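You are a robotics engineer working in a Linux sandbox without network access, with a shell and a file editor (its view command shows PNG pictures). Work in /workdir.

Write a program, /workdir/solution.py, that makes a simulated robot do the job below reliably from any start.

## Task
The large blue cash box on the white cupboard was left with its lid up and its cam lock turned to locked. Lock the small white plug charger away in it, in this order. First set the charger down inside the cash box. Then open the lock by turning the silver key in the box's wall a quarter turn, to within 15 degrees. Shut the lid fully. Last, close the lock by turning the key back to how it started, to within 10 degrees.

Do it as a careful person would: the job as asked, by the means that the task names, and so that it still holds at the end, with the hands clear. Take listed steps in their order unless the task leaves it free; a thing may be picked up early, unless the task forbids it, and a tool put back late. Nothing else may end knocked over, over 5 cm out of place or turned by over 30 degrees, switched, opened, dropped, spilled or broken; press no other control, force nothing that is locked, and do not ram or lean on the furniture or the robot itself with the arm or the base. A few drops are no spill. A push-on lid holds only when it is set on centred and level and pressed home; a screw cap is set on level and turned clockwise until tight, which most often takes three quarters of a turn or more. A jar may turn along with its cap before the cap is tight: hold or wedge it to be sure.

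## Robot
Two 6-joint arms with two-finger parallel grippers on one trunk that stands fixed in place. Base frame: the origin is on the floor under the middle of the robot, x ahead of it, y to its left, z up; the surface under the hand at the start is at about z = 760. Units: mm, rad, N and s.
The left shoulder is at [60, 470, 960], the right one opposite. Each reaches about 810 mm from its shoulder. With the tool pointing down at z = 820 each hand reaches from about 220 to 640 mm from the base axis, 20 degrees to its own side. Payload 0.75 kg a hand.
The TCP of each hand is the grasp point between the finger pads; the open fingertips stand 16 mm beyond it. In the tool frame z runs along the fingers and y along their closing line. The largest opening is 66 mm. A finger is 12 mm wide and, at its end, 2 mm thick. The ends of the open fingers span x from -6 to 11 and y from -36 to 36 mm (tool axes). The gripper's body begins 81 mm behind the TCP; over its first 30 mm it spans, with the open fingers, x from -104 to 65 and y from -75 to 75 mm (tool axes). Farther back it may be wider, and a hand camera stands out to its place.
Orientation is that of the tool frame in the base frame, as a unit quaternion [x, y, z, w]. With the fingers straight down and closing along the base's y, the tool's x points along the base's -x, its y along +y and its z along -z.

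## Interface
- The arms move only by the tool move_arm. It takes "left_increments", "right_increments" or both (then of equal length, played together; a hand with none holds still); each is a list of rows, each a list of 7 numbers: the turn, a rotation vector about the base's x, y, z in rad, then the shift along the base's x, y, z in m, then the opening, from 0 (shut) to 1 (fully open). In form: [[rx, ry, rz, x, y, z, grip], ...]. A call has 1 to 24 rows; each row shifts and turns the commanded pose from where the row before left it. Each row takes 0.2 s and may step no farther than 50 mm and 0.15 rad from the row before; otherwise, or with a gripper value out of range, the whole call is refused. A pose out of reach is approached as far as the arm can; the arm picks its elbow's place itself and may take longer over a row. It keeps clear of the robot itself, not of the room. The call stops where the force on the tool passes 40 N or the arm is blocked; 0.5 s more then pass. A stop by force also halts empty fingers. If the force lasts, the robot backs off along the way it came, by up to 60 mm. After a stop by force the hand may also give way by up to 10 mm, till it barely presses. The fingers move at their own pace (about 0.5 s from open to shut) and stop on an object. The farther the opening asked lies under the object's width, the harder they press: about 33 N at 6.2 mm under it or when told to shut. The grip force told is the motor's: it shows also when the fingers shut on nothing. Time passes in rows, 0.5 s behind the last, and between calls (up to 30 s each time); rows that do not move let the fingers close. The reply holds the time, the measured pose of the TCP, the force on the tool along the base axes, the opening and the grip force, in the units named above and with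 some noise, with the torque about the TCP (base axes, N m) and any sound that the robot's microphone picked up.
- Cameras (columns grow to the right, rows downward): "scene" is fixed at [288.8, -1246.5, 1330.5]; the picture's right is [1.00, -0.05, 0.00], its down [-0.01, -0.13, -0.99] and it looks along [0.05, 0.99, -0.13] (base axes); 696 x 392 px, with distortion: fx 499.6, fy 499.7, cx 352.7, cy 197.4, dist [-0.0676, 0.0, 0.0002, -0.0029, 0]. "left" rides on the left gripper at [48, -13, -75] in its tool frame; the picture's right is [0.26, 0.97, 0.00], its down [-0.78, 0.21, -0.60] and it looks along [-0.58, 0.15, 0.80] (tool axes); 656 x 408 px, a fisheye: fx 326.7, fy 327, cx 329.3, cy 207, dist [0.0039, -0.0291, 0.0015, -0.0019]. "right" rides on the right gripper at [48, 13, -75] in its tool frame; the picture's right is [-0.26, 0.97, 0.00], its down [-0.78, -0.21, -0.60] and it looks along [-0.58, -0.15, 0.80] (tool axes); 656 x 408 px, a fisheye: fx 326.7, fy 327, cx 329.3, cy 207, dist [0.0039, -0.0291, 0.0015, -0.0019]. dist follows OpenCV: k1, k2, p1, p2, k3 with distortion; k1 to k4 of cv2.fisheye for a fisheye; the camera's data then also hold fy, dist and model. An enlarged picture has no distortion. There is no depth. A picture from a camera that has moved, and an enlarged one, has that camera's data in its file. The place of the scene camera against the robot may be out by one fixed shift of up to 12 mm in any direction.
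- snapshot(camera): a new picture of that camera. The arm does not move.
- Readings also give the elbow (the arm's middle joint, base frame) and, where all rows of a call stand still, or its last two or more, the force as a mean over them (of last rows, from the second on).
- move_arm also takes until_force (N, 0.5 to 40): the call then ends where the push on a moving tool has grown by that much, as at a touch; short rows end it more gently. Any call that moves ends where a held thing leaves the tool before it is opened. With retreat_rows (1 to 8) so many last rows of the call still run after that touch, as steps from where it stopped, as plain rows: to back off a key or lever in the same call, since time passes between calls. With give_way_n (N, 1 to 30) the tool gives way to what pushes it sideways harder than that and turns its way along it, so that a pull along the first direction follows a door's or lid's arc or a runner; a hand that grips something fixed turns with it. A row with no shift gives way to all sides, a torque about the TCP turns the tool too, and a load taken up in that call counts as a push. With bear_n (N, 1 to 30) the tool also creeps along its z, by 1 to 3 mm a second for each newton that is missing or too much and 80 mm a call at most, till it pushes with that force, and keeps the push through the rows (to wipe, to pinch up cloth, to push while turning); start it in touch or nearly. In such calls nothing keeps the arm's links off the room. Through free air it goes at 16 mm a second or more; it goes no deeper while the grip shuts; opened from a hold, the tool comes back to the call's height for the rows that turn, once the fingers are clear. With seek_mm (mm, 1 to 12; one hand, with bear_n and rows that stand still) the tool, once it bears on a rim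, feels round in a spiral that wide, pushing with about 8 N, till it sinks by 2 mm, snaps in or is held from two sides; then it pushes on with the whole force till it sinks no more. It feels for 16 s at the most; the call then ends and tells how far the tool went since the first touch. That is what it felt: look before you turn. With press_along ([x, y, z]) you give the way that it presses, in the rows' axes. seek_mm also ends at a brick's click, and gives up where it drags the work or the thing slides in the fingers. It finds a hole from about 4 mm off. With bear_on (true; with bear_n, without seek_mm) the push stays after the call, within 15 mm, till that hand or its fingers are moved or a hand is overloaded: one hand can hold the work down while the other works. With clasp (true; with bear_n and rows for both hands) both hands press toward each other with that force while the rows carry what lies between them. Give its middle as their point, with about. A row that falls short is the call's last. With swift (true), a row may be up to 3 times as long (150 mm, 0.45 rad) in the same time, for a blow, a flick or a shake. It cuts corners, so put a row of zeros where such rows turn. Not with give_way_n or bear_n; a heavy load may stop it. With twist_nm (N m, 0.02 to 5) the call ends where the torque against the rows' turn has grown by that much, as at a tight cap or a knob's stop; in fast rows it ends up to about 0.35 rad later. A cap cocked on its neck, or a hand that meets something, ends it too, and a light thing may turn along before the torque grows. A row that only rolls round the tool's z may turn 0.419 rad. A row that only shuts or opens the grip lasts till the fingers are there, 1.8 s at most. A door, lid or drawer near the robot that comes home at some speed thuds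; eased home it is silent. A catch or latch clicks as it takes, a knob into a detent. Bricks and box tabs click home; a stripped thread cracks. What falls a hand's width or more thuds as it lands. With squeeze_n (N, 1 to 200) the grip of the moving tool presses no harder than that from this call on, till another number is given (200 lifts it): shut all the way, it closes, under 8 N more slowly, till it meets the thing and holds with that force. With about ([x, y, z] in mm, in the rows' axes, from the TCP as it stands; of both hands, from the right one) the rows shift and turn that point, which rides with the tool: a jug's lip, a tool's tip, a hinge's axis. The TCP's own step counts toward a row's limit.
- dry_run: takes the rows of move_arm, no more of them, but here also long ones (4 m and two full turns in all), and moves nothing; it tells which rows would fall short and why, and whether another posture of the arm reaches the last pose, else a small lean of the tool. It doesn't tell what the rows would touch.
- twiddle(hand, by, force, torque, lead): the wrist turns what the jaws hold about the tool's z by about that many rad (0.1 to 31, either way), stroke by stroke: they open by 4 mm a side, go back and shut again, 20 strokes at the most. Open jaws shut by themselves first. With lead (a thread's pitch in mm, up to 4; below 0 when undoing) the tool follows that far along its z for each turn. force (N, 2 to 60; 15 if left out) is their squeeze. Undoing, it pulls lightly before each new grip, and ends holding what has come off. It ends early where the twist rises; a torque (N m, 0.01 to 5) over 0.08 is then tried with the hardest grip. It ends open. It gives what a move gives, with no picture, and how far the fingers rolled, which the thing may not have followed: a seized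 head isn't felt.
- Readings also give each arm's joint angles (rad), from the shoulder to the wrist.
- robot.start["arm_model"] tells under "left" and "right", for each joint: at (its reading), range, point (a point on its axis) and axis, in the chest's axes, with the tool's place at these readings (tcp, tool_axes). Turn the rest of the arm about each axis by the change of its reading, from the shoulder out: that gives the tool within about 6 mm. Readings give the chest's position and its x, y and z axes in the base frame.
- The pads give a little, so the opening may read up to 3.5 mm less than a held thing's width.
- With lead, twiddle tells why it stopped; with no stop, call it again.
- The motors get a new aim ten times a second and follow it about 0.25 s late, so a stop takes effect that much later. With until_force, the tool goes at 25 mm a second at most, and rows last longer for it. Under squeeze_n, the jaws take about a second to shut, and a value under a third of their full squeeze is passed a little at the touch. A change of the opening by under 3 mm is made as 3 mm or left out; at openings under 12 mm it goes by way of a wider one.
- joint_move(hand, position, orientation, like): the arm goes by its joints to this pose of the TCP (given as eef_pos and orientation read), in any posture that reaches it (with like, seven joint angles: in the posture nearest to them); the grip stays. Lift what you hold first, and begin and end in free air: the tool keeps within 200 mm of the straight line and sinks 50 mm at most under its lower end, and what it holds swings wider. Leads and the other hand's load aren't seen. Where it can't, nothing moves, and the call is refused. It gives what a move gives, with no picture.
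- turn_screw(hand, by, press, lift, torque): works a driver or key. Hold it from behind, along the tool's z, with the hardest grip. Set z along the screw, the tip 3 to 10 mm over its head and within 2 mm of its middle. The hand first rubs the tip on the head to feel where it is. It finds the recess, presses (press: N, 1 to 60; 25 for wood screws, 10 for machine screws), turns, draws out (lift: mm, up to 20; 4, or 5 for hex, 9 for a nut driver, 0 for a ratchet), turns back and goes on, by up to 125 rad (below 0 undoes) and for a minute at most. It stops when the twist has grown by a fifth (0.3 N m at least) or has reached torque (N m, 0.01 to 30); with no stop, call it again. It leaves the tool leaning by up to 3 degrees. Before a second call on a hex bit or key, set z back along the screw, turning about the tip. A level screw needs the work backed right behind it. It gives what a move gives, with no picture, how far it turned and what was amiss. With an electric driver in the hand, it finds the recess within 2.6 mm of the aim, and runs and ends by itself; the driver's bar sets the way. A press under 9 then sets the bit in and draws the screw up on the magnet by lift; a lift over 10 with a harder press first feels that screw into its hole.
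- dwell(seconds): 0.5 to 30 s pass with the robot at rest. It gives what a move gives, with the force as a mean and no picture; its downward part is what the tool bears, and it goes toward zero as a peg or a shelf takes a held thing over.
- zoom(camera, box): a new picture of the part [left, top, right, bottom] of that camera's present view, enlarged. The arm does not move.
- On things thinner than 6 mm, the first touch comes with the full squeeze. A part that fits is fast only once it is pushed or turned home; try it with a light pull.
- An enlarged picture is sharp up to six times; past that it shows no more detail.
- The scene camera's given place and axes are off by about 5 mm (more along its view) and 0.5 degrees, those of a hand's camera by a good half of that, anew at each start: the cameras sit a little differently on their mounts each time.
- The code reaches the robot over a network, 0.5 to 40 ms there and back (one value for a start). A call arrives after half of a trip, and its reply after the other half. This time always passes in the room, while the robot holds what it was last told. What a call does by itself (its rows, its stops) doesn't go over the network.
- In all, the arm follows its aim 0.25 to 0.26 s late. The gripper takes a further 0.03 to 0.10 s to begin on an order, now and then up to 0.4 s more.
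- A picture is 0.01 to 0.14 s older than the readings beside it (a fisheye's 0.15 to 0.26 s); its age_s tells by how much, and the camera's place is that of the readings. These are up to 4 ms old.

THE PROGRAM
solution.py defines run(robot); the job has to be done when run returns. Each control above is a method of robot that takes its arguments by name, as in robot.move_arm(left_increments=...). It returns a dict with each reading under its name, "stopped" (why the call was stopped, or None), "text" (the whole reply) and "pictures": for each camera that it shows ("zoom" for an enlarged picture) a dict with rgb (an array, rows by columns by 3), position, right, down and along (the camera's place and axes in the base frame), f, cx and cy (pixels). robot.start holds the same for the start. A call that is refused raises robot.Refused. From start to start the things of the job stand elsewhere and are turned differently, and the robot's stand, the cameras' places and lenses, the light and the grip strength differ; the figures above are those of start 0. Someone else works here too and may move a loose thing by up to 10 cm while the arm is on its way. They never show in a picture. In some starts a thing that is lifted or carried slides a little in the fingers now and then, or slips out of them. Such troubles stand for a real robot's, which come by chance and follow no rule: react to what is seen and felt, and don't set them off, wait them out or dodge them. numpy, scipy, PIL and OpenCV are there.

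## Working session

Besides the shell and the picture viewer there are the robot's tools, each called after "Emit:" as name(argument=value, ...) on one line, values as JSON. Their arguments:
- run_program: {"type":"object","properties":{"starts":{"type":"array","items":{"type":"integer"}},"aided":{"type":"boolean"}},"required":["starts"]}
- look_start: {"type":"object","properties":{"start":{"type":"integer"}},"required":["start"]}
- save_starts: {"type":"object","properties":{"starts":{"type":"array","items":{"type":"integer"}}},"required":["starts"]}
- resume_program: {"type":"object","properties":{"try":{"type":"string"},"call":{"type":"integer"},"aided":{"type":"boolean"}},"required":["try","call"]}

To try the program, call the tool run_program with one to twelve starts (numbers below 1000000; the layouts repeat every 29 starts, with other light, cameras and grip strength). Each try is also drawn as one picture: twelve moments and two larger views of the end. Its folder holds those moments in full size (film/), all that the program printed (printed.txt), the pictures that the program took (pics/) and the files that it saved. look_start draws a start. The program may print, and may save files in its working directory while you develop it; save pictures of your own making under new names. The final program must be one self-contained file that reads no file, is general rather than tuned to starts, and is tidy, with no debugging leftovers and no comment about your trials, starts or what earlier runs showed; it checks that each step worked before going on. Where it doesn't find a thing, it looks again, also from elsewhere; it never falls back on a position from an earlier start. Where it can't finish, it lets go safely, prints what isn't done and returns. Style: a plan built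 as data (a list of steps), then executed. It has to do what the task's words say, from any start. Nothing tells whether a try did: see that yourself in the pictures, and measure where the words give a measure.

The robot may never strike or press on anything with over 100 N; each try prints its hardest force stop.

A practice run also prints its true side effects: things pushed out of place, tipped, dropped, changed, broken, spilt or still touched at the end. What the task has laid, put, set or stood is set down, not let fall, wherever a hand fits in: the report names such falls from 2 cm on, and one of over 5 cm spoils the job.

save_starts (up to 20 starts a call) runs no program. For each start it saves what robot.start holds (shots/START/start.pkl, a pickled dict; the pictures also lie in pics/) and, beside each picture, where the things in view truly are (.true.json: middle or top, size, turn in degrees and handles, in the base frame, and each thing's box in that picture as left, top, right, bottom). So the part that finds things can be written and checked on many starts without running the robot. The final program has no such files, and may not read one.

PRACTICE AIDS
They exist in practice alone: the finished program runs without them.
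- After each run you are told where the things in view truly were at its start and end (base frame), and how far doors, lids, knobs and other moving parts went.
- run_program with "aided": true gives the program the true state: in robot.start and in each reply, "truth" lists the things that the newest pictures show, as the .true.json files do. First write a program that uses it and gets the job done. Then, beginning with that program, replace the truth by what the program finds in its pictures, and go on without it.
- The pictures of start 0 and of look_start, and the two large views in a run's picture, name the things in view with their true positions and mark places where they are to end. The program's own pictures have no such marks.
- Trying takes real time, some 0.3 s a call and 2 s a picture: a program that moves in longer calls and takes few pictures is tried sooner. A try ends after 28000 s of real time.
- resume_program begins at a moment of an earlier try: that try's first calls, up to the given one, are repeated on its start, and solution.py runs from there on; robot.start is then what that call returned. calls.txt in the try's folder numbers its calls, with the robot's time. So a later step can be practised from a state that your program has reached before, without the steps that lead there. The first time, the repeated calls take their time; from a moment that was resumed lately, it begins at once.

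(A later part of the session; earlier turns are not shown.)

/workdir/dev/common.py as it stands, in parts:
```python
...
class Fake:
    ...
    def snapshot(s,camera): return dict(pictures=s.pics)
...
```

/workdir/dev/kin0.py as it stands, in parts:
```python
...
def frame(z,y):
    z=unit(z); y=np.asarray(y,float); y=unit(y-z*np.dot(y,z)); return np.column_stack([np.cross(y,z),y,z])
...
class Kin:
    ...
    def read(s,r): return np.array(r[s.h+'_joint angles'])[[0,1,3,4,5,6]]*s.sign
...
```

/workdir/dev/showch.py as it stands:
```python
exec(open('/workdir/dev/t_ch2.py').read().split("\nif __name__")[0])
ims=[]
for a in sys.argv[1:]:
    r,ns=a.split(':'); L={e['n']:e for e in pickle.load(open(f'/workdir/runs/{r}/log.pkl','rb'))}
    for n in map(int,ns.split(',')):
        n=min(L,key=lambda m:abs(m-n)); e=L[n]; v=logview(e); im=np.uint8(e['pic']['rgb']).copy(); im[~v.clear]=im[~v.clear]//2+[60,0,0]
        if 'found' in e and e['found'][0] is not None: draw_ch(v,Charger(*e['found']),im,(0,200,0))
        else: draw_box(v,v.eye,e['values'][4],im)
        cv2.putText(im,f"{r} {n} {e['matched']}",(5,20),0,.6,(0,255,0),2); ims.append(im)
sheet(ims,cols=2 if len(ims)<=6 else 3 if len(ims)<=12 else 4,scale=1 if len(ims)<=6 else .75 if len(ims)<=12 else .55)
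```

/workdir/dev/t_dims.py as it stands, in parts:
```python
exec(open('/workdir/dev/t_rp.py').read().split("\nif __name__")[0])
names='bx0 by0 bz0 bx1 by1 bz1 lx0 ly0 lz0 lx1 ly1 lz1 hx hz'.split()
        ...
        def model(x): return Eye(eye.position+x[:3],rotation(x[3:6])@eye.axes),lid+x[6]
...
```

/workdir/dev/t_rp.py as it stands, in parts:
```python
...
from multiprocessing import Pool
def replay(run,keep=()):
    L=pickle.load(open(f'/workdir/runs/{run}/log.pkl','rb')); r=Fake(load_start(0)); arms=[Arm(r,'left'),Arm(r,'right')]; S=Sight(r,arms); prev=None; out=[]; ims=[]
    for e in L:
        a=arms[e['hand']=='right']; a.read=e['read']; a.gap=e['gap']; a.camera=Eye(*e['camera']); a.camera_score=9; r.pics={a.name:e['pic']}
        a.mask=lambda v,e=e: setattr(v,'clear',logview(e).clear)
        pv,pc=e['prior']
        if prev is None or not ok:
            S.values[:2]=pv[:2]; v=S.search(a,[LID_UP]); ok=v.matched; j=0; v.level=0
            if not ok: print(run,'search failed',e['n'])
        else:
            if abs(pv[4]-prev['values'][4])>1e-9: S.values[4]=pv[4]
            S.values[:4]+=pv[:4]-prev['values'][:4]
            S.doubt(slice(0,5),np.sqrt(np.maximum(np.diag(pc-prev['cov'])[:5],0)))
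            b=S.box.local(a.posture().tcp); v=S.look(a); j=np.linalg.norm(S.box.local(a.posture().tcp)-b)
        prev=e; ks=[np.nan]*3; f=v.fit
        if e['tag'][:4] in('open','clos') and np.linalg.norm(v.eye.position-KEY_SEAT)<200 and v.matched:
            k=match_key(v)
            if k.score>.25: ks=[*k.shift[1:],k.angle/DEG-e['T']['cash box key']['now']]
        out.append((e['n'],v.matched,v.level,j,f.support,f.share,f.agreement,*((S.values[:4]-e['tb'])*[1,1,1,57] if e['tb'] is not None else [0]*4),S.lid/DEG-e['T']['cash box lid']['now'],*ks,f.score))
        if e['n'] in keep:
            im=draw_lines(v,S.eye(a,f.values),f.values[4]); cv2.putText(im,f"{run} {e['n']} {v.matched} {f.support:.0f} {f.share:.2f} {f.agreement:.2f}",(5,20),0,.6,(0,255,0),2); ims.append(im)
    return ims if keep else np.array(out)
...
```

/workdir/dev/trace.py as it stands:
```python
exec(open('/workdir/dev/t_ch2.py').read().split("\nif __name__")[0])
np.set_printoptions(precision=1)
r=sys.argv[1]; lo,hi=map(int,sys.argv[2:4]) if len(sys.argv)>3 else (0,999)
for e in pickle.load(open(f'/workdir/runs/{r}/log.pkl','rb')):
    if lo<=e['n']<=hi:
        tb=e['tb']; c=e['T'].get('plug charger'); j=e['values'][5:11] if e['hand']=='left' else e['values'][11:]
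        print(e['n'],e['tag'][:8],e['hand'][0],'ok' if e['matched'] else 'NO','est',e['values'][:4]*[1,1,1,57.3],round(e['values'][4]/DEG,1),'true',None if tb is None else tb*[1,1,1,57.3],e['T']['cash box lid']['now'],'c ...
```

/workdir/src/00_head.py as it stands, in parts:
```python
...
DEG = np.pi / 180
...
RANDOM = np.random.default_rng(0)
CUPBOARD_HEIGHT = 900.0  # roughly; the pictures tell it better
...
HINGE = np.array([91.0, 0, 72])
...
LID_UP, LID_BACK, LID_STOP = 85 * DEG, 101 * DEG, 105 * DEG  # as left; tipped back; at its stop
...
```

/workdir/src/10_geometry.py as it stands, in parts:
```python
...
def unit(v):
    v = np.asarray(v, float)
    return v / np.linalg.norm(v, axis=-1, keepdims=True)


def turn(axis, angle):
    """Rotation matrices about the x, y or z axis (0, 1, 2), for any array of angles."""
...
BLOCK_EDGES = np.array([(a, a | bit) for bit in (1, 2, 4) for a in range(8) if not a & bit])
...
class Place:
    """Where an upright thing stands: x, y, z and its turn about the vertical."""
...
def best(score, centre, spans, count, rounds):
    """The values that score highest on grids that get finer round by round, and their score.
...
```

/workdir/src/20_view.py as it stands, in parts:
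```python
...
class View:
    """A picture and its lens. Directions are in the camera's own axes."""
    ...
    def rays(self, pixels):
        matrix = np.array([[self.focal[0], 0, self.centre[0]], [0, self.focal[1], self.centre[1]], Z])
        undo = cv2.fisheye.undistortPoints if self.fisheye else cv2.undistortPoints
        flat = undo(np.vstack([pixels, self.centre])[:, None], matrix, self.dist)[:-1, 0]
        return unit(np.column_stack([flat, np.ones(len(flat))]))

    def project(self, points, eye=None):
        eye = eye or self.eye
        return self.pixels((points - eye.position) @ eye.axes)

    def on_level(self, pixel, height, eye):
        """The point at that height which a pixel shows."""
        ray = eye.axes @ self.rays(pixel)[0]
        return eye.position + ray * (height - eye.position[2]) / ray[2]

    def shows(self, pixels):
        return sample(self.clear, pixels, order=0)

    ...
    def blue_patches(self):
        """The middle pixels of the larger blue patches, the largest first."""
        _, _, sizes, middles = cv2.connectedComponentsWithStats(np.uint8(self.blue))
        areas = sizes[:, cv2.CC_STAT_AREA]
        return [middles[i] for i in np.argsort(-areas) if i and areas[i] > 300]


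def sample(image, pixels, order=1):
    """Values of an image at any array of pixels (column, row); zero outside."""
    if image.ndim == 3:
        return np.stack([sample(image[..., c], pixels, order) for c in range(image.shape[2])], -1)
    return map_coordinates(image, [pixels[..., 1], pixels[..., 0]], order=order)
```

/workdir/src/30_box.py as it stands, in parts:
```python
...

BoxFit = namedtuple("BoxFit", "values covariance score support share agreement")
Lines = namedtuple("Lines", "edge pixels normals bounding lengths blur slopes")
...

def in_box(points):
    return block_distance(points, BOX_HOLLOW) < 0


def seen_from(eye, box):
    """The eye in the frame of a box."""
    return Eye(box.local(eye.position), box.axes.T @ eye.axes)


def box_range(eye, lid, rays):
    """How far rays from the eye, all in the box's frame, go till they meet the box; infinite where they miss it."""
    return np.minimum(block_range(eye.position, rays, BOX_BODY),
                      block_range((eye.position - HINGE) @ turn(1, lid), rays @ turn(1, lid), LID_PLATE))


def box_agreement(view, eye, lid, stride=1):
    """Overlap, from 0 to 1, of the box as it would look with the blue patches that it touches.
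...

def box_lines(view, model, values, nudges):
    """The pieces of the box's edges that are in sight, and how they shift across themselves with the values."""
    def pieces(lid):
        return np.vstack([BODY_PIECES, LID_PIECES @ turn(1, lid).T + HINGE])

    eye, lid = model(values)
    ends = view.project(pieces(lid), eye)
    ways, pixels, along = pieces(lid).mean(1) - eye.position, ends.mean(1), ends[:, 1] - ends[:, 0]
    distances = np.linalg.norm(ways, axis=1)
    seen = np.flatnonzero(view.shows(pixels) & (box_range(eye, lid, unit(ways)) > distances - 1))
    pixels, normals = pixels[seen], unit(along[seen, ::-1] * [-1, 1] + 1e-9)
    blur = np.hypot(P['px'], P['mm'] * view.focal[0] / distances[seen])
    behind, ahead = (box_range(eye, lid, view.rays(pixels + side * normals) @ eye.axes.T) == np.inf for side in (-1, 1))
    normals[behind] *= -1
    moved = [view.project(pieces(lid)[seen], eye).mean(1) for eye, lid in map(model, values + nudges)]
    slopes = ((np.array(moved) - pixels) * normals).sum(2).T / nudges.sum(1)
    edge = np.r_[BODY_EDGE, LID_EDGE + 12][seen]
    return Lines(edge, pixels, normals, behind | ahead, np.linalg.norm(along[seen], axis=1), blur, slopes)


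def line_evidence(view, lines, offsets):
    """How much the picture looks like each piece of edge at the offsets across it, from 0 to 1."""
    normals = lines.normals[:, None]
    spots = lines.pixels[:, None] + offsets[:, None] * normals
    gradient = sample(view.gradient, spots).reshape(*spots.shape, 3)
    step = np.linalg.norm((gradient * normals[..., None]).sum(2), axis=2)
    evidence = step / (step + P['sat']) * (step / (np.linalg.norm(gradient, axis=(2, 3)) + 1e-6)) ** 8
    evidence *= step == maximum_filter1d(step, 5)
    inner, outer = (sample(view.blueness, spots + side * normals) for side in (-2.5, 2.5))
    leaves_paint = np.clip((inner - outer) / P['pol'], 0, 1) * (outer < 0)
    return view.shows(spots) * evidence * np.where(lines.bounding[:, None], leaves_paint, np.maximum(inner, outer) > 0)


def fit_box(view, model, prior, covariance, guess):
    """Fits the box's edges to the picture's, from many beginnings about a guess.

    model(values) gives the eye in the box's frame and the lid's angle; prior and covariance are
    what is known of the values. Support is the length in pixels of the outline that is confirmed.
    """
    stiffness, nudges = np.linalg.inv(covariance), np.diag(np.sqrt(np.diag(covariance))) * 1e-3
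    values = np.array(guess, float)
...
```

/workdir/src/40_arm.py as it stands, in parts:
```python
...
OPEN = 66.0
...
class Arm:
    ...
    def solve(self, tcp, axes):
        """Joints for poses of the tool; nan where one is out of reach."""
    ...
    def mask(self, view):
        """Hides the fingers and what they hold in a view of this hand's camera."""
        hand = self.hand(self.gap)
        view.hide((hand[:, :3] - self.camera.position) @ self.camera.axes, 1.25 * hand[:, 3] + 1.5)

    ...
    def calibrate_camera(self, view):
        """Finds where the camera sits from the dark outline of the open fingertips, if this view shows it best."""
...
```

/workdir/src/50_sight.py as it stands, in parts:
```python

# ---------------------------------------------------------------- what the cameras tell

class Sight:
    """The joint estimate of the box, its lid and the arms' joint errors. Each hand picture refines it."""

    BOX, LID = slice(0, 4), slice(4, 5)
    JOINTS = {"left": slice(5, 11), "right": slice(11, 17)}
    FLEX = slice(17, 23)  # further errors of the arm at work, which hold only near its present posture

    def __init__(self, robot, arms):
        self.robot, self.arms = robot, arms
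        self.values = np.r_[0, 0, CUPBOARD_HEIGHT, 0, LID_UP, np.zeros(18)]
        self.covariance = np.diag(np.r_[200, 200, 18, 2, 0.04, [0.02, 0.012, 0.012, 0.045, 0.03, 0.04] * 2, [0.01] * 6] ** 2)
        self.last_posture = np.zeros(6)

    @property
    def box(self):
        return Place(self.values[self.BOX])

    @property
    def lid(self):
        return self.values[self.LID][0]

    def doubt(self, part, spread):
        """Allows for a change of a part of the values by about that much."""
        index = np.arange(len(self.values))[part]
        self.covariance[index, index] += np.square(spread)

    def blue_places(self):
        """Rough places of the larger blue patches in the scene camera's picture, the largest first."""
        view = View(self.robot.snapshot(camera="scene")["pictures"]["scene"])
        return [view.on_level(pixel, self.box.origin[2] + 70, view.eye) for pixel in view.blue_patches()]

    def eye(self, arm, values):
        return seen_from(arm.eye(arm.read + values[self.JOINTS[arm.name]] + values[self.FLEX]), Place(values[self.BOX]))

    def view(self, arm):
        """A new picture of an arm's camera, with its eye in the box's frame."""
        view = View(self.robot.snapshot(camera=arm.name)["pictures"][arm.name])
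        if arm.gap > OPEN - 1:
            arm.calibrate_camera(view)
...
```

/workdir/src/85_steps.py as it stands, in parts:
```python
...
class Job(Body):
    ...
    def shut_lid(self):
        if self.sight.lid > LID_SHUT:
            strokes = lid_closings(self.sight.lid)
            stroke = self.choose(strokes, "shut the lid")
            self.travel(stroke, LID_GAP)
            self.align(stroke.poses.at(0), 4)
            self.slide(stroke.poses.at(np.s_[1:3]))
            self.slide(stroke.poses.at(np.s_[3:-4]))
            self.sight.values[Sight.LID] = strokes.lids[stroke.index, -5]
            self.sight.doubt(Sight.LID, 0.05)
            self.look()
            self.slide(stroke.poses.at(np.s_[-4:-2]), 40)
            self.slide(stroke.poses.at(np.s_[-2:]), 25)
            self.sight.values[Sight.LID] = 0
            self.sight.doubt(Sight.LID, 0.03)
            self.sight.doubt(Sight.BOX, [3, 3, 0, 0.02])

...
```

View /workdir/dev/p.png

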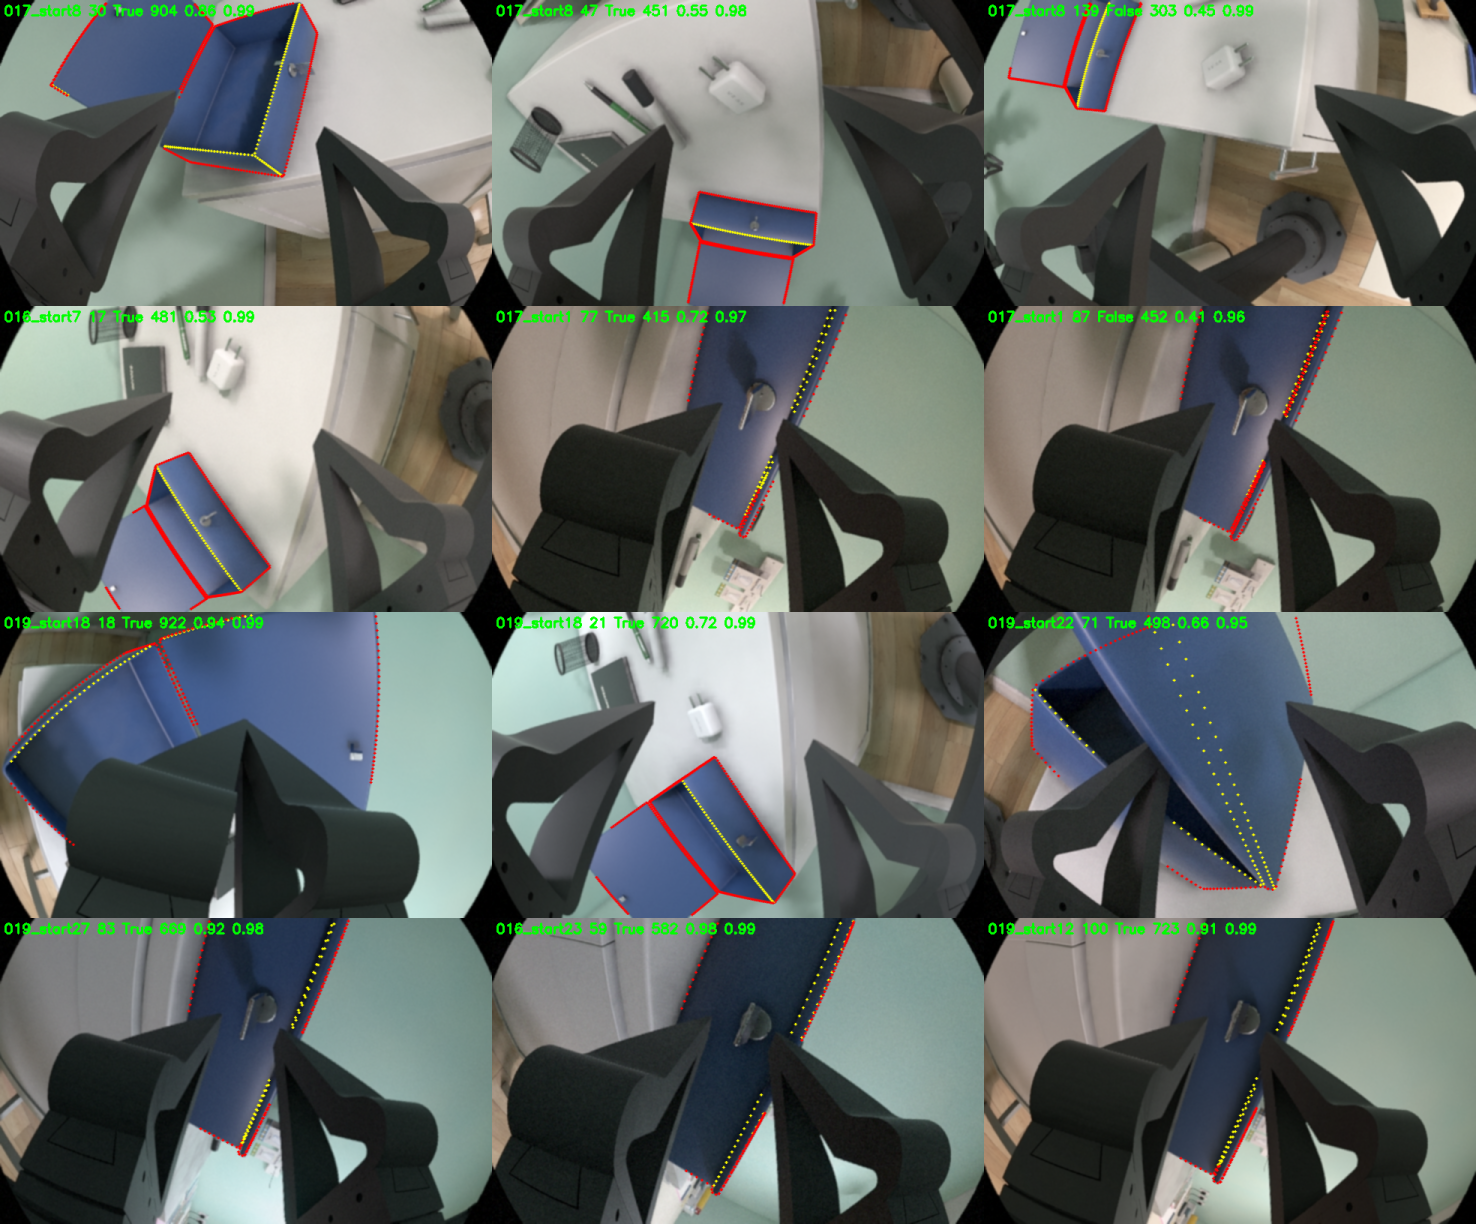

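```bash
cd /workdir && python3 - <<'E'
p='src/30_box.py'; s=open(p).read()
s=s[:s.index("BoxFit = ")]+'''BoxFit = namedtuple("BoxFit", "values covariance score sound")
Lines = namedtuple("Lines", "pixels normals slopes bounding lengths weights blur")
'''+s[s.index("\n\ndef in_box"):s.index("def box_lines")]+'''def box_lines(view, model, values, nudges):
    """The pieces of the box's edges that are in sight, and how they shift across themselves with the values.

    Bounding ones have the room beyond them, where their normals point. A long edge weighs little
    more than a short one, as its pieces err together.
    """
    def pieces(lid):
        return np.vstack([BODY_PIECES, LID_PIECES @ turn(1, lid).T + HINGE])

    eye, lid = model(values)
    ways = pieces(lid).mean(1) - eye.position
    distances, ends = np.linalg.norm(ways, axis=1), view.project(pieces(lid), eye)
    seen = view.shows(ends.mean(1)) & (box_range(eye, lid, unit(ways)) > distances - 1)
    pixels, along = ends[seen].mean(1), ends[seen, 1] - ends[seen, 0]
    normals, lengths = unit(along[:, ::-1] * [-1, 1] + 1e-9), np.linalg.norm(along, axis=1)
    free = np.isinf([box_range(eye, lid, view.rays(pixels + k * normals) @ eye.axes.T) for k in (-5, -1, 1, 5)])
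    normals[free[:2].all(0)] *= -1
    bounding, edge = free[:2].all(0) | free[2:].all(0), np.r_[BODY_EDGE, LID_EDGE + len(BLOCK_EDGES)][seen]
    weights = np.where(bounding, 1, 0.5) * lengths / (np.bincount(edge, lengths)[edge] + 40)
    moved = np.array([view.project(pieces(lid)[seen], eye).mean(1) for eye, lid in map(model, values + nudges)])
    slopes = ((moved - pixels) * normals).sum(2).T / nudges.sum(1)
    return Lines(pixels, normals, slopes, bounding, lengths, weights, np.hypot(0.7, view.focal[0] / distances[seen] / 2))


def line_evidence(view, lines, offsets):
    """How much the picture looks like each piece of edge at the offsets across it, from 0 to 1."""
    normals = lines.normals[:, None]
    spots = lines.pixels[:, None] + offsets[:, None] * normals
    gradient = sample(view.gradient, spots).reshape(*spots.shape, 3)
    step = np.linalg.norm((gradient * normals[..., None]).sum(2), axis=2)
    parallel = (step / (np.linalg.norm(gradient, axis=(2, 3)) + 1e-6)) ** 8
    inner, outer = (sample(view.blueness, spots + side * normals) for side in (-2.5, 2.5))
    leaves_paint, on_paint = np.clip((inner - outer) / 0.02, 0, 1) * (outer < 0), np.maximum(inner, outer) > 0
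    peak = view.shows(spots) & (step == maximum_filter1d(step, 5))
    return peak * parallel * step / (step + 0.03) * np.where(lines.bounding[:, None], leaves_paint, on_paint)


def fit_box(view, model, prior, covariance, guess):
    """Draws the box's edges onto those of the picture, from many beginnings about a guess.

    model(values) gives the eye in the box's frame and the lid's angle; prior and covariance are
    what is known of the values.
    """
    stiffness, nudges = np.linalg.inv(covariance), np.diag(np.sqrt(np.diag(covariance))) * 1e-3
    values = np.array(guess, float)
    for reach, count in ((60, 100), (12, 10), (6, 1)):
        lines = box_lines(view, model, values, nudges)
        if len(lines.pixels) < 5:
            return BoxFit(prior, covariance, -np.inf, False)
        offsets, slopes, weights = np.arange(-reach, reach + 0.1, 0.5), lines.slopes, lines.weights
        evidence, rows = line_evidence(view, lines, offsets), np.arange(len(slopes))
        spread = np.linalg.inv(stiffness + slopes.T * weights @ slopes / weights.sum() / (reach / 6) ** 2)
        changes = np.vstack([0 * values, RANDOM.multivariate_normal(0 * values, spread, count - 1)])
        for width in np.geomspace(reach / 6, 1, 10):
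            bell = np.exp(-0.5 * ((offsets[:, None] - offsets) / width) ** 2)
            at = np.clip(np.rint(2 * (changes @ slopes.T + reach)).astype(int), 0, len(offsets) - 1)
            mass, moment = (evidence @ bell)[rows, at], (evidence * offsets @ bell)[rows, at]
            trust = 3 * weights / np.maximum(lines.blur, width) ** 2 / (mass + 0.1)
            information = stiffness + slopes.T * (trust * mass)[:, None] @ slopes
            pull = trust * moment @ slopes + stiffness @ (prior - values)
            changes = np.linalg.solve(information, pull[..., None])[..., 0]
        departures = values + changes - prior
        scores = 10 * np.minimum(mass, 1) @ weights - (departures @ stiffness * departures).sum(1) / 2
        winner = scores.argmax()
        values += changes[winner]
    outline = lines.lengths * lines.bounding
    sound = (mass[winner] > 0.2) @ outline > max(150, 0.6 * outline.sum()) and box_agreement(view, *model(values)) > 0.65
    return BoxFit(values, np.linalg.inv(information[winner]), scores[winner], sound)
'''
open(p,'w').write(s)
open('src/50_sight.py','w').write('''

# ---------------------------------------------------------------- what the cameras tell

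class Sight:
    """The joint estimate of the box, its lid and the arms' joint errors. Each hand picture refines it."""

    BOX, LID = slice(0, 4), slice(4, 5)
    JOINTS = {"left": slice(5, 11), "right": slice(11, 17)}
    FLEX = slice(17, 23)  # further errors of the arm at work, which hold only near its present posture
    FIRST_SPREAD = np.r_[200, 200, 18, 2, 0.04, [0.02, 0.012, 0.012, 0.045, 0.03, 0.04] * 2, [0.014] * 6]
    UPSET = np.r_[20, 20, 0, 0.1, 0.1, [0] * 12, [0.02] * 6]  # how much may change unnoticed

    def __init__(self, robot, arms):
        self.robot, self.arms = robot, arms
        self.values = np.r_[0, 0, CUPBOARD_HEIGHT, 0, LID_UP, np.zeros(18)]
        self.covariance = np.diag(self.FIRST_SPREAD ** 2)
        self.posture = np.zeros(6)  # of the arm that took the last picture

    @property
    def box(self):
        return Place(self.values[self.BOX])

    @property
    def lid(self):
        return self.values[self.LID][0]

    def doubt(self, part, spread):
        """Allows for a change of a part of the values by about that much."""
        index = np.arange(len(self.values))[part]
        self.covariance[index, index] += np.square(spread)

    def blue_places(self):
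        """Rough places of the larger blue patches in the scene camera's picture, the largest first."""
        view = View(self.robot.snapshot(camera="scene")["pictures"]["scene"])
        return [view.on_level(pixel, self.box.origin[2] + 70, view.eye) for pixel in view.blue_patches()]

    def errors(self, arm, values):
        return values[self.JOINTS[arm.name]] + values[self.FLEX]

    def eye(self, arm, values):
        return seen_from(arm.eye(arm.read + self.errors(arm, values)), Place(values[self.BOX]))

    def view(self, arm):
        """A new picture of an arm's camera."""
        view = View(self.robot.snapshot(camera=arm.name)["pictures"][arm.name])
        if arm.gap > OPEN - 1:
            arm.calibrate_camera(view)
        arm.mask(view)
        kept = np.ones(len(self.values))
        kept[self.FLEX] = 0.9 * np.exp(-np.linalg.norm(arm.read - self.posture) / 1.5)
        self.values, self.covariance, self.posture = kept * self.values, np.outer(kept, kept) * self.covariance, arm.read
        self.doubt(slice(None), self.FIRST_SPREAD * np.sqrt(1 - kept ** 2))
        return view

    def fit(self, arm, view, covariance, guess):
        return fit_box(view, lambda v: (self.eye(arm, v), v[self.LID][0]), self.values, covariance, guess)

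    def adopt(self, arm, view, fits):
        """Takes over the best sound fit, and returns the view with its eye in the box's frame."""
        fit = max((each for each in fits if each.sound), key=lambda each: each.score, default=None)
        if fit:
            self.values, self.covariance, view.matched = fit.values, fit.covariance, True
        for each in self.arms:
            each.errors = self.errors(arm, self.values) if each is arm else self.values[self.JOINTS[each.name]]
        view.eye = self.eye(arm, self.values)
        return view

    def look(self, arm):
        """Takes a picture and refines the estimate. An upset is believed only if it fits much better."""
        view = self.view(arm)
        calm = self.fit(arm, view, self.covariance, self.values)
        upset = self.fit(arm, view, self.covariance + np.diag(self.UPSET ** 2), self.values)
        return self.adopt(arm, view, [upset, calm] if upset.score > calm.score + 10 else [calm])

    def search(self, arm, lids):
        """Takes a picture and looks for the box about its largest blue patch, turned any way, with any of the lids."""
        view, guesses, eye, height = self.view(arm), [], arm.eye(arm.joints), self.box.origin[2]
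        for pixel, yaw, lid in itertools.product(view.blue_patches()[:1], np.arange(-180, 180, 15) * DEG, lids):
            def overlap(spots, _):
                eyes = (seen_from(eye, Place([*spot, height, yaw])) for spot in spots)
                return np.array([box_agreement(view, each, lid, 6) for each in eyes])

            spot, score = best(overlap, view.on_level(pixel, height + 70, eye)[:2], [100, 100], 5, 3)
            guesses.append((score, *spot, height, yaw, lid))
        guesses = [np.r_[guess[1:], self.values[self.LID.stop:]] for guess in sorted(guesses, reverse=True)[:12]]
        return self.adopt(arm, view, [self.fit(arm, view, self.covariance, guess) for guess in guesses])

    def search_anew(self, arm):
        """Looks for a box that has been moved, or whose lid has."""
        self.doubt(self.BOX, [60, 60, 0, 0.3])
        self.doubt(self.LID, 1)
        return self.search(arm, [0, LID_STOP / 2, LID_STOP])
''')
p='src/85_steps.py'; s=open(p).read(); s=s.replace("self.sight.doubt(Sight.LID, 0.05)","self.sight.doubt(Sight.LID, 0.12)"); open(p,'w').write(s)
p='dev/t_rp.py'; s=open(p).read()
s=s.replace("def replay(","""P={}
_oa=Sight.adopt
def _ad(S,a,v,fits):
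    _oa(S,a,v,fits); v.fit=max(fits,key=lambda f:(f.sound,f.score)); v.level=int(len(fits)==2 and v.fit is fits[0])
    L=box_lines(v,lambda x:(S.eye(a,x),x[4]),v.fit.values,np.eye(23)*1e-4); v.sup=v.share=0
    if len(L.pixels)>4: v.sup=(line_evidence(v,L,np.arange(-1.5,1.6,.5)).max(1)>.25)@(L.lengths*L.bounding); v.share=v.sup/(L.lengths@L.bounding+1)
    v.ag=box_agreement(v,S.eye(a,v.fit.values),v.fit.values[4]); return v
Sight.adopt=_ad
def replay(""",1).replace("f.support","v.sup").replace("f.share","v.share").replace("f.agreement","v.ag")
open(p,'w').write(s)
E
cat > dev/rp_rep.py <<'E'
import pickle,numpy as np
np.set_printoptions(linewidth=200,suppress=True,precision=2)
R,O=pickle.load(open('/workdir/dev/rp.pkl','rb'))
A=[(r,x) for r,o in zip(R,O) for x in o]
M=np.array([x for r,x in A if x[1]]); print('matched pct support/share/agree',np.percentile(M[:,4:7],[0,1,5,50],axis=0).T.ravel())
print('low share'); [print(r,x[[0,2,3,4,5,6,11]]) for r,x in sorted([a for a in A if a[1][1]],key=lambda a:a[1][5])[:3]]
print('rejected'); [print(r,x[[0,2,3,4,5,6,11]]) for r,x in sorted([a for a in A if not a[1][1]],key=lambda a:-a[1][4])[:3]]
print('loose'); [print(r,x[[0,2,3,4,5,6,11]]) for r,x in A if x[1] and x[2]]
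print('key'); [print(r,x[[0,2,3,4,5,6,11,12,13,14]]) for r,x in A if np.abs(x[12:15]).max()>3.5]
print('lid'); [print(r,x[[0,2,3,4,5,6,11]]) for r,x in A if abs(x[11])>2 and x[1]]
E
export OMP_NUM_THREADS=1 OPENBLAS_NUM_THREADS=1; python3 dev/t_rp.py "[dict()]" '01[6-9]_*'; python3 dev/rp_rep.py
```

```text
{} un 32 / 724 lv [690   2] jump [ 1.71  6.   18.14] box [9.75 8.45 4.11 1.26] lid [0.73 1.82] sc 34.47 key [1.71 1.11 1.66 2.55 1.27 3.59]
matched pct support/share/agree [165.84 217.21 353.07 606.04   0.65   0.79   0.92   0.98   0.71   0.9    0.94   0.99]
low share
019_start12 [ 11.     0.    10.03 548.25   0.65   0.99  -0.79]
019_start12 [ 21.     0.     1.13 530.56   0.7    0.99  -1.25]
019_start22 [ 71.     0.     4.3  540.55   0.72   0.95  10.28]
rejected
018_start10 [ 62.     0.     0.37 122.39   0.99   0.99   0.34]
017_start10 [ 91.     0.     2.15 119.3    0.95   0.82   0.51]
018_start5 [ 30.     0.     0.4  111.92   0.99   1.     0.27]
loose
018_start5 [ 43.     1.    29.61 801.03   0.98   0.98  -0.17]
019_start12 [100.     1.     1.41 749.63   0.99   0.99  -0.06]
key
017_start1 [ 87.     0.     0.97 428.73   0.97   0.96   0.25  -0.     0.12  -4.33]
017_start1 [112.     0.     0.65 428.71   0.99   0.97   0.3    0.61   0.25  -4.2 ]
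lid
017_start8 [ 30.     0.     2.59 825.51   0.97   0.99   2.37]
019_start18 [ 18.     0.     1.81 895.8    0.95   0.99  -4.42]
019_start18 [ 21.     0.     8.92 682.51   0.98   0.99  -3.1 ]
019_start18 [ 23.     0.     2.67 406.78   0.95   0.99  -2.61]
019_start18 [ 26.     0.     2.98 321.46   1.     1.    -2.51]
019_start18 [ 28.     0.     2.4  311.76   1.     0.99  -2.5 ]
019_start22 [ 71.     0.     4.3  540.55   0.72   0.95  10.28]
```

```bash
cd /workdir && python3 dev/trace.py 019_start8 60 110 | cut -c1-115; sed -n '57,60p' runs/019_start19/calls.txt | cut -c1-400; python3 dev/trace.py 019_start19 55 66 | cut -c1-115; python3 dev/showch.py 019_start8:61,65,67,69,77,88
```

```text
61 stow_cha l ok est [624.3 242.3 891.4  72.9] 105.6 true [626.  234.4 895.   72.1] 105.0 ch ([603.0, 252.0, 911.0]
62 draw_box l ok est [624.3 242.3 891.2  72.9] 105.6 true [626.  234.4 895.   72.1] 105.0 ch ([603.0, 252.0, 911.0]
65 open_loc l ok est [624.6 241.1 892.3  72.9] 105.4 true [626.  234.4 895.   72.1] 105.0 ch ([603.0, 252.0, 911.0]
67 open_loc l ok est [624.6 241.1 892.4  72.9] 105.4 true [626.  234.4 895.   72.1] 105.0 ch ([603.0, 252.0, 911.0]
69 open_loc l ok est [624.4 241.4 892.6  72.9] 105.4 true [626.  234.4 895.   72.1] 105.0 ch ([603.0, 252.0, 911.0]
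75 open_loc l ok est [625.8 239.6 891.1  74. ] 105.7 true [629.8 236.9 895.   73.3] 105.0 ch ([606.0, 254.0, 911.0]
77 open_loc l ok est [624.9 241.2 892.6  73.6] 104.9 true [629.8 236.9 895.   73.3] 105.0 ch ([606.0, 254.0, 911.0]
79 open_loc l ok est [624.8 241.3 892.6  73.5] 104.9 true [629.8 236.9 895.   73.3] 105.0 ch ([606.0, 254.0, 911.0]
81 open_loc l ok est [624.8 241.3 892.6  73.5] 104.9 true [629.8 236.9 895.   73.3] 105.0 ch ([606.0, 254.0, 911.0]
83 open_loc l ok est [624.8 241.3 892.6  73.5] 104.9 true [629.8 236.9 895.   73.3] 105.0 ch ([606.0, 254.0, 911.0]
85 open_loc l ok est [624.7 241.3 892.6  73.5] 104.9 true [629.8 236.9 895.   73.3] 105.0 ch ([606.0, 254.0, 911.0]
88 open_loc l ok est [624.8 241.4 892.3  73.5] 104.8 true [629.8 236.9 895.   73.3] 105.0 ch ([606.0, 254.0, 911.0]
90 open_loc l ok est [625.3 241.3 891.9  73.6] 104.7 true [629.8 236.9 895.   73.3] 105.0 ch ([606.0, 254.0, 911.0]
92 open_loc l ok est [625.5 241.3 891.8  73.7] 104.7 true [629.8 236.9 895.   73.3] 105.0 ch ([606.0, 254.0, 911.0]
94 open_loc l ok est [625.8 241.2 891.6  73.7] 104.6 true [629.8 236.9 895.   73.3] 105.0 ch ([606.0, 254.0, 911.0]
96 open_loc l ok est [626.  241.2 891.6  73.7] 104.5 true [629.8 236.9 895.   73.3] 105.0 ch ([606.0, 254.0, 911.0]
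98 open_loc l ok est [626.  241.2 891.5  73.7] 104.6 true [629.8 236.9 895.   73.3] 105.0 ch ([606.0, 254.0, 911.0]
100 open_loc l ok est [626.2 241.2 891.5  73.7] 104.5 true [629.8 236.9 895.   73.3] 105.0 ch ([606.0, 254.0, 911.0
102 open_loc l ok est [626.2 241.2 891.4  73.7] 104.5 true [629.8 236.9 895.   73.3] 105.0 ch ([606.0, 254.0, 911.0
104 open_loc l ok est [626.3 241.2 891.5  73.7] 104.4 true [629.8 236.9 895.   73.3] 105.0 ch ([606.0, 254.0, 911.0
108 open_loc l ok est [626.2 241.2 890.9  73.8] 104.5 true [629.8 236.9 895.   73.3] 105.0 ch ([606.0, 254.0, 911.0
110 open_loc l ok est [626.3 241.2 891.   73.7] 104.5 true [629.8 236.9 895.   73.3] 105.0 ch ([606.0, 254.0, 911.0
57 114.5 s snapshot
58 123.1 s move_arm
59 124.7 s move_arm
60 127.7 s move_arm
57 open_loc l ok est [512.7 234.7 895.2  -8.8] 104.7 true [508.3 232.  895.   -9.5] 105.0 ch ([501.0, 199.0, 911.0]
61 shut_lid l ok est [513.9 232.6 895.2  -9.2] 104.3 true [508.3 232.  895.   -9.5] 105.0 ch ([501.0, 199.0, 911.0]
63 shut_lid l NO est [513.9 232.6 895.2  -9.2] 104.3 true [508.3 232.  895.   -9.5] 105.0 ch ([501.0, 199.0, 911.0]
65 shut_lid l NO est [513.9 232.6 895.2  -9.2] 104.3 true [508.3 232.  895.   -9.5] 105.0 ch ([501.0, 199.0, 911.0]
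```

View /workdir/runs/019_start19/film.png

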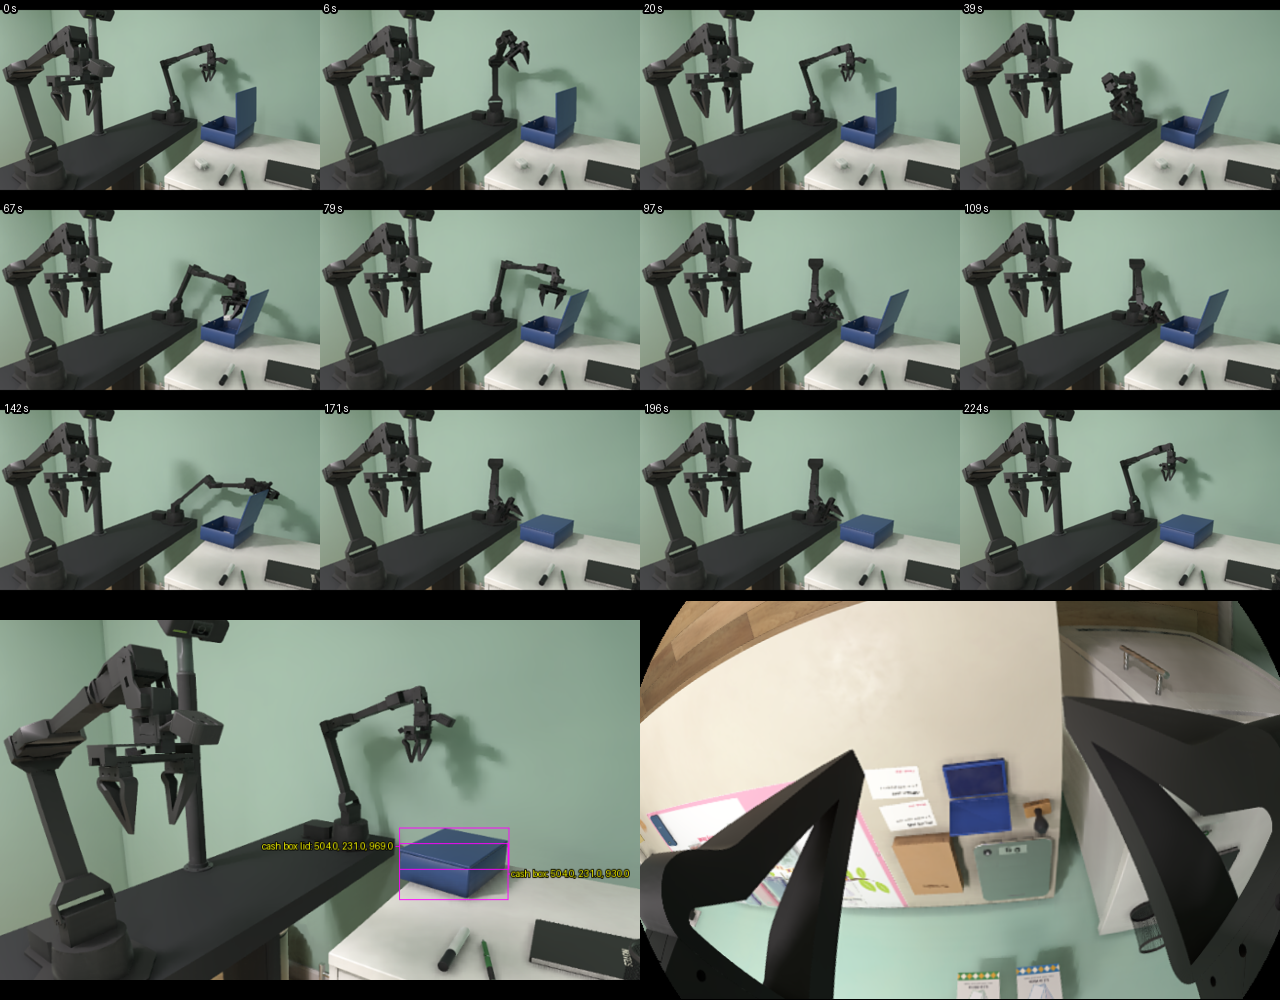

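```bash
cd /workdir && cat > dev/x4.py <<'E'
def run(robot):
    s=robot.start; print({k:v for k,v in s.items() if k.startswith('left') or k=='stopped'})
    robot.snapshot(camera='scene'); robot.zoom(camera='scene',box=[280,40,560,280]); robot.snapshot(camera='right'); robot.snapshot(camera='left')
E
cp dev/x4.py solution.py
```

```text
(no output)
```

Emit:
resume_program(try="019_start19", call=59)

```text
start 19: the program ran to its end; ended at 125 s after 4 calls; force stops 0; side effects: none; picture: runs/020_start19/film.png
truly, at the start (base frame, mm): plug charger middle [518.0, -124.0, 907.0], turned -36.0 degrees; cash box key middle [412.0, 248.0, 948.0], turned to -0.0 degrees (shut 0.0, open 90.0); cash box lid middle [594.0, 219.0, 1060.0], turned to 85.0 degrees (shut 0.0, open 105.0); cash box middle [509.0, 232.0, 930.0], turned -99.0 degrees
truly, at the end (base frame, mm): plug charger middle [501.0, 199.0, 911.0], turned -97.0 degrees; cash box top [516.0, 231.0, 898.0], turned -100.0 degrees; cash box key middle [410.0, 246.0, 945.0], turned to 90.0 degrees (shut 0.0, open 90.0); cash box lid middle [624.0, 213.0, 1056.0], turned to 105.0 degrees (shut 0.0, open 105.0); cash box middle [507.0, 233.0, 930.0], turned -100.0 degrees
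truly, parts that move: cash box key turns from 0 (shut) to 90 (open) degrees: -0 at the start, -0 to 90 on the way, 90 at the end; cash box lid turns from 0 (shut) to 105 (open) degrees: 85 at the start, 85 to 105 on the way, 105 at the end; ink pad lid turns from 0 (shut) to 115 (open) degrees: 110 at the start, 110 to 110 on the way, 110 at the end; packing cupboard door turns from 0 (shut) to 108 (open) degrees: 0 at the start, 0 to 0 on the way, 0 at the end
{'stopped': 'stopped in row 6 (left hand): the arm was blocked (upper arm on something outside); the commanded pose is now the measured one', 'left_eef_pos': [295.8, 398.8, 1084.0], 'left_orientation': [-0.301, 0.897, -0.062, 0.316], 'left_ft_force': [4.4, 2.9, 3.1], 'left_ft_torque': [0.09, 0.36, 0.13], 'left_finger_gap': 49.9, 'left_finger_force': 0.0, 'left_joint angles': [0.646, -0.728, 0.0, 2.236, -0.482, 1.175, 1.377], 'left_elbow': [-64.1, 563.0, 1224.0], "left joints allow a turn about the tool's z of": [4.363, -1.571]}
```

```bash
cd /workdir && ls runs/020_start19/pics | tail; python3 - <<'E'
import glob,cv2,numpy as np
f=sorted(glob.glob('/workdir/runs/020_start19/pics/*.png'))[-4:]; print(f)
ims=[cv2.imread(x) for x in f]; ims=[cv2.resize(i,(700,int(700*i.shape[0]/i.shape[1]))) for i in ims]
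h=max(i.shape[0] for i in ims); ims=[np.pad(i,((0,h-i.shape[0]),(0,0),(0,0))) for i in ims]
cv2.imwrite('/workdir/dev/p.png',np.vstack([np.hstack(ims[:2]),np.hstack(ims[2:])[:440]]))
E
```

```text
078_scene.json
078_scene.png
079_zoom.json
079_zoom.png
080_right.json
080_right.png
081_left.json
081_left.png
['/workdir/runs/020_start19/pics/078_scene.png', '/workdir/runs/020_start19/pics/079_zoom.png', '/workdir/runs/020_start19/pics/080_right.png', '/workdir/runs/020_start19/pics/081_left.png']
```

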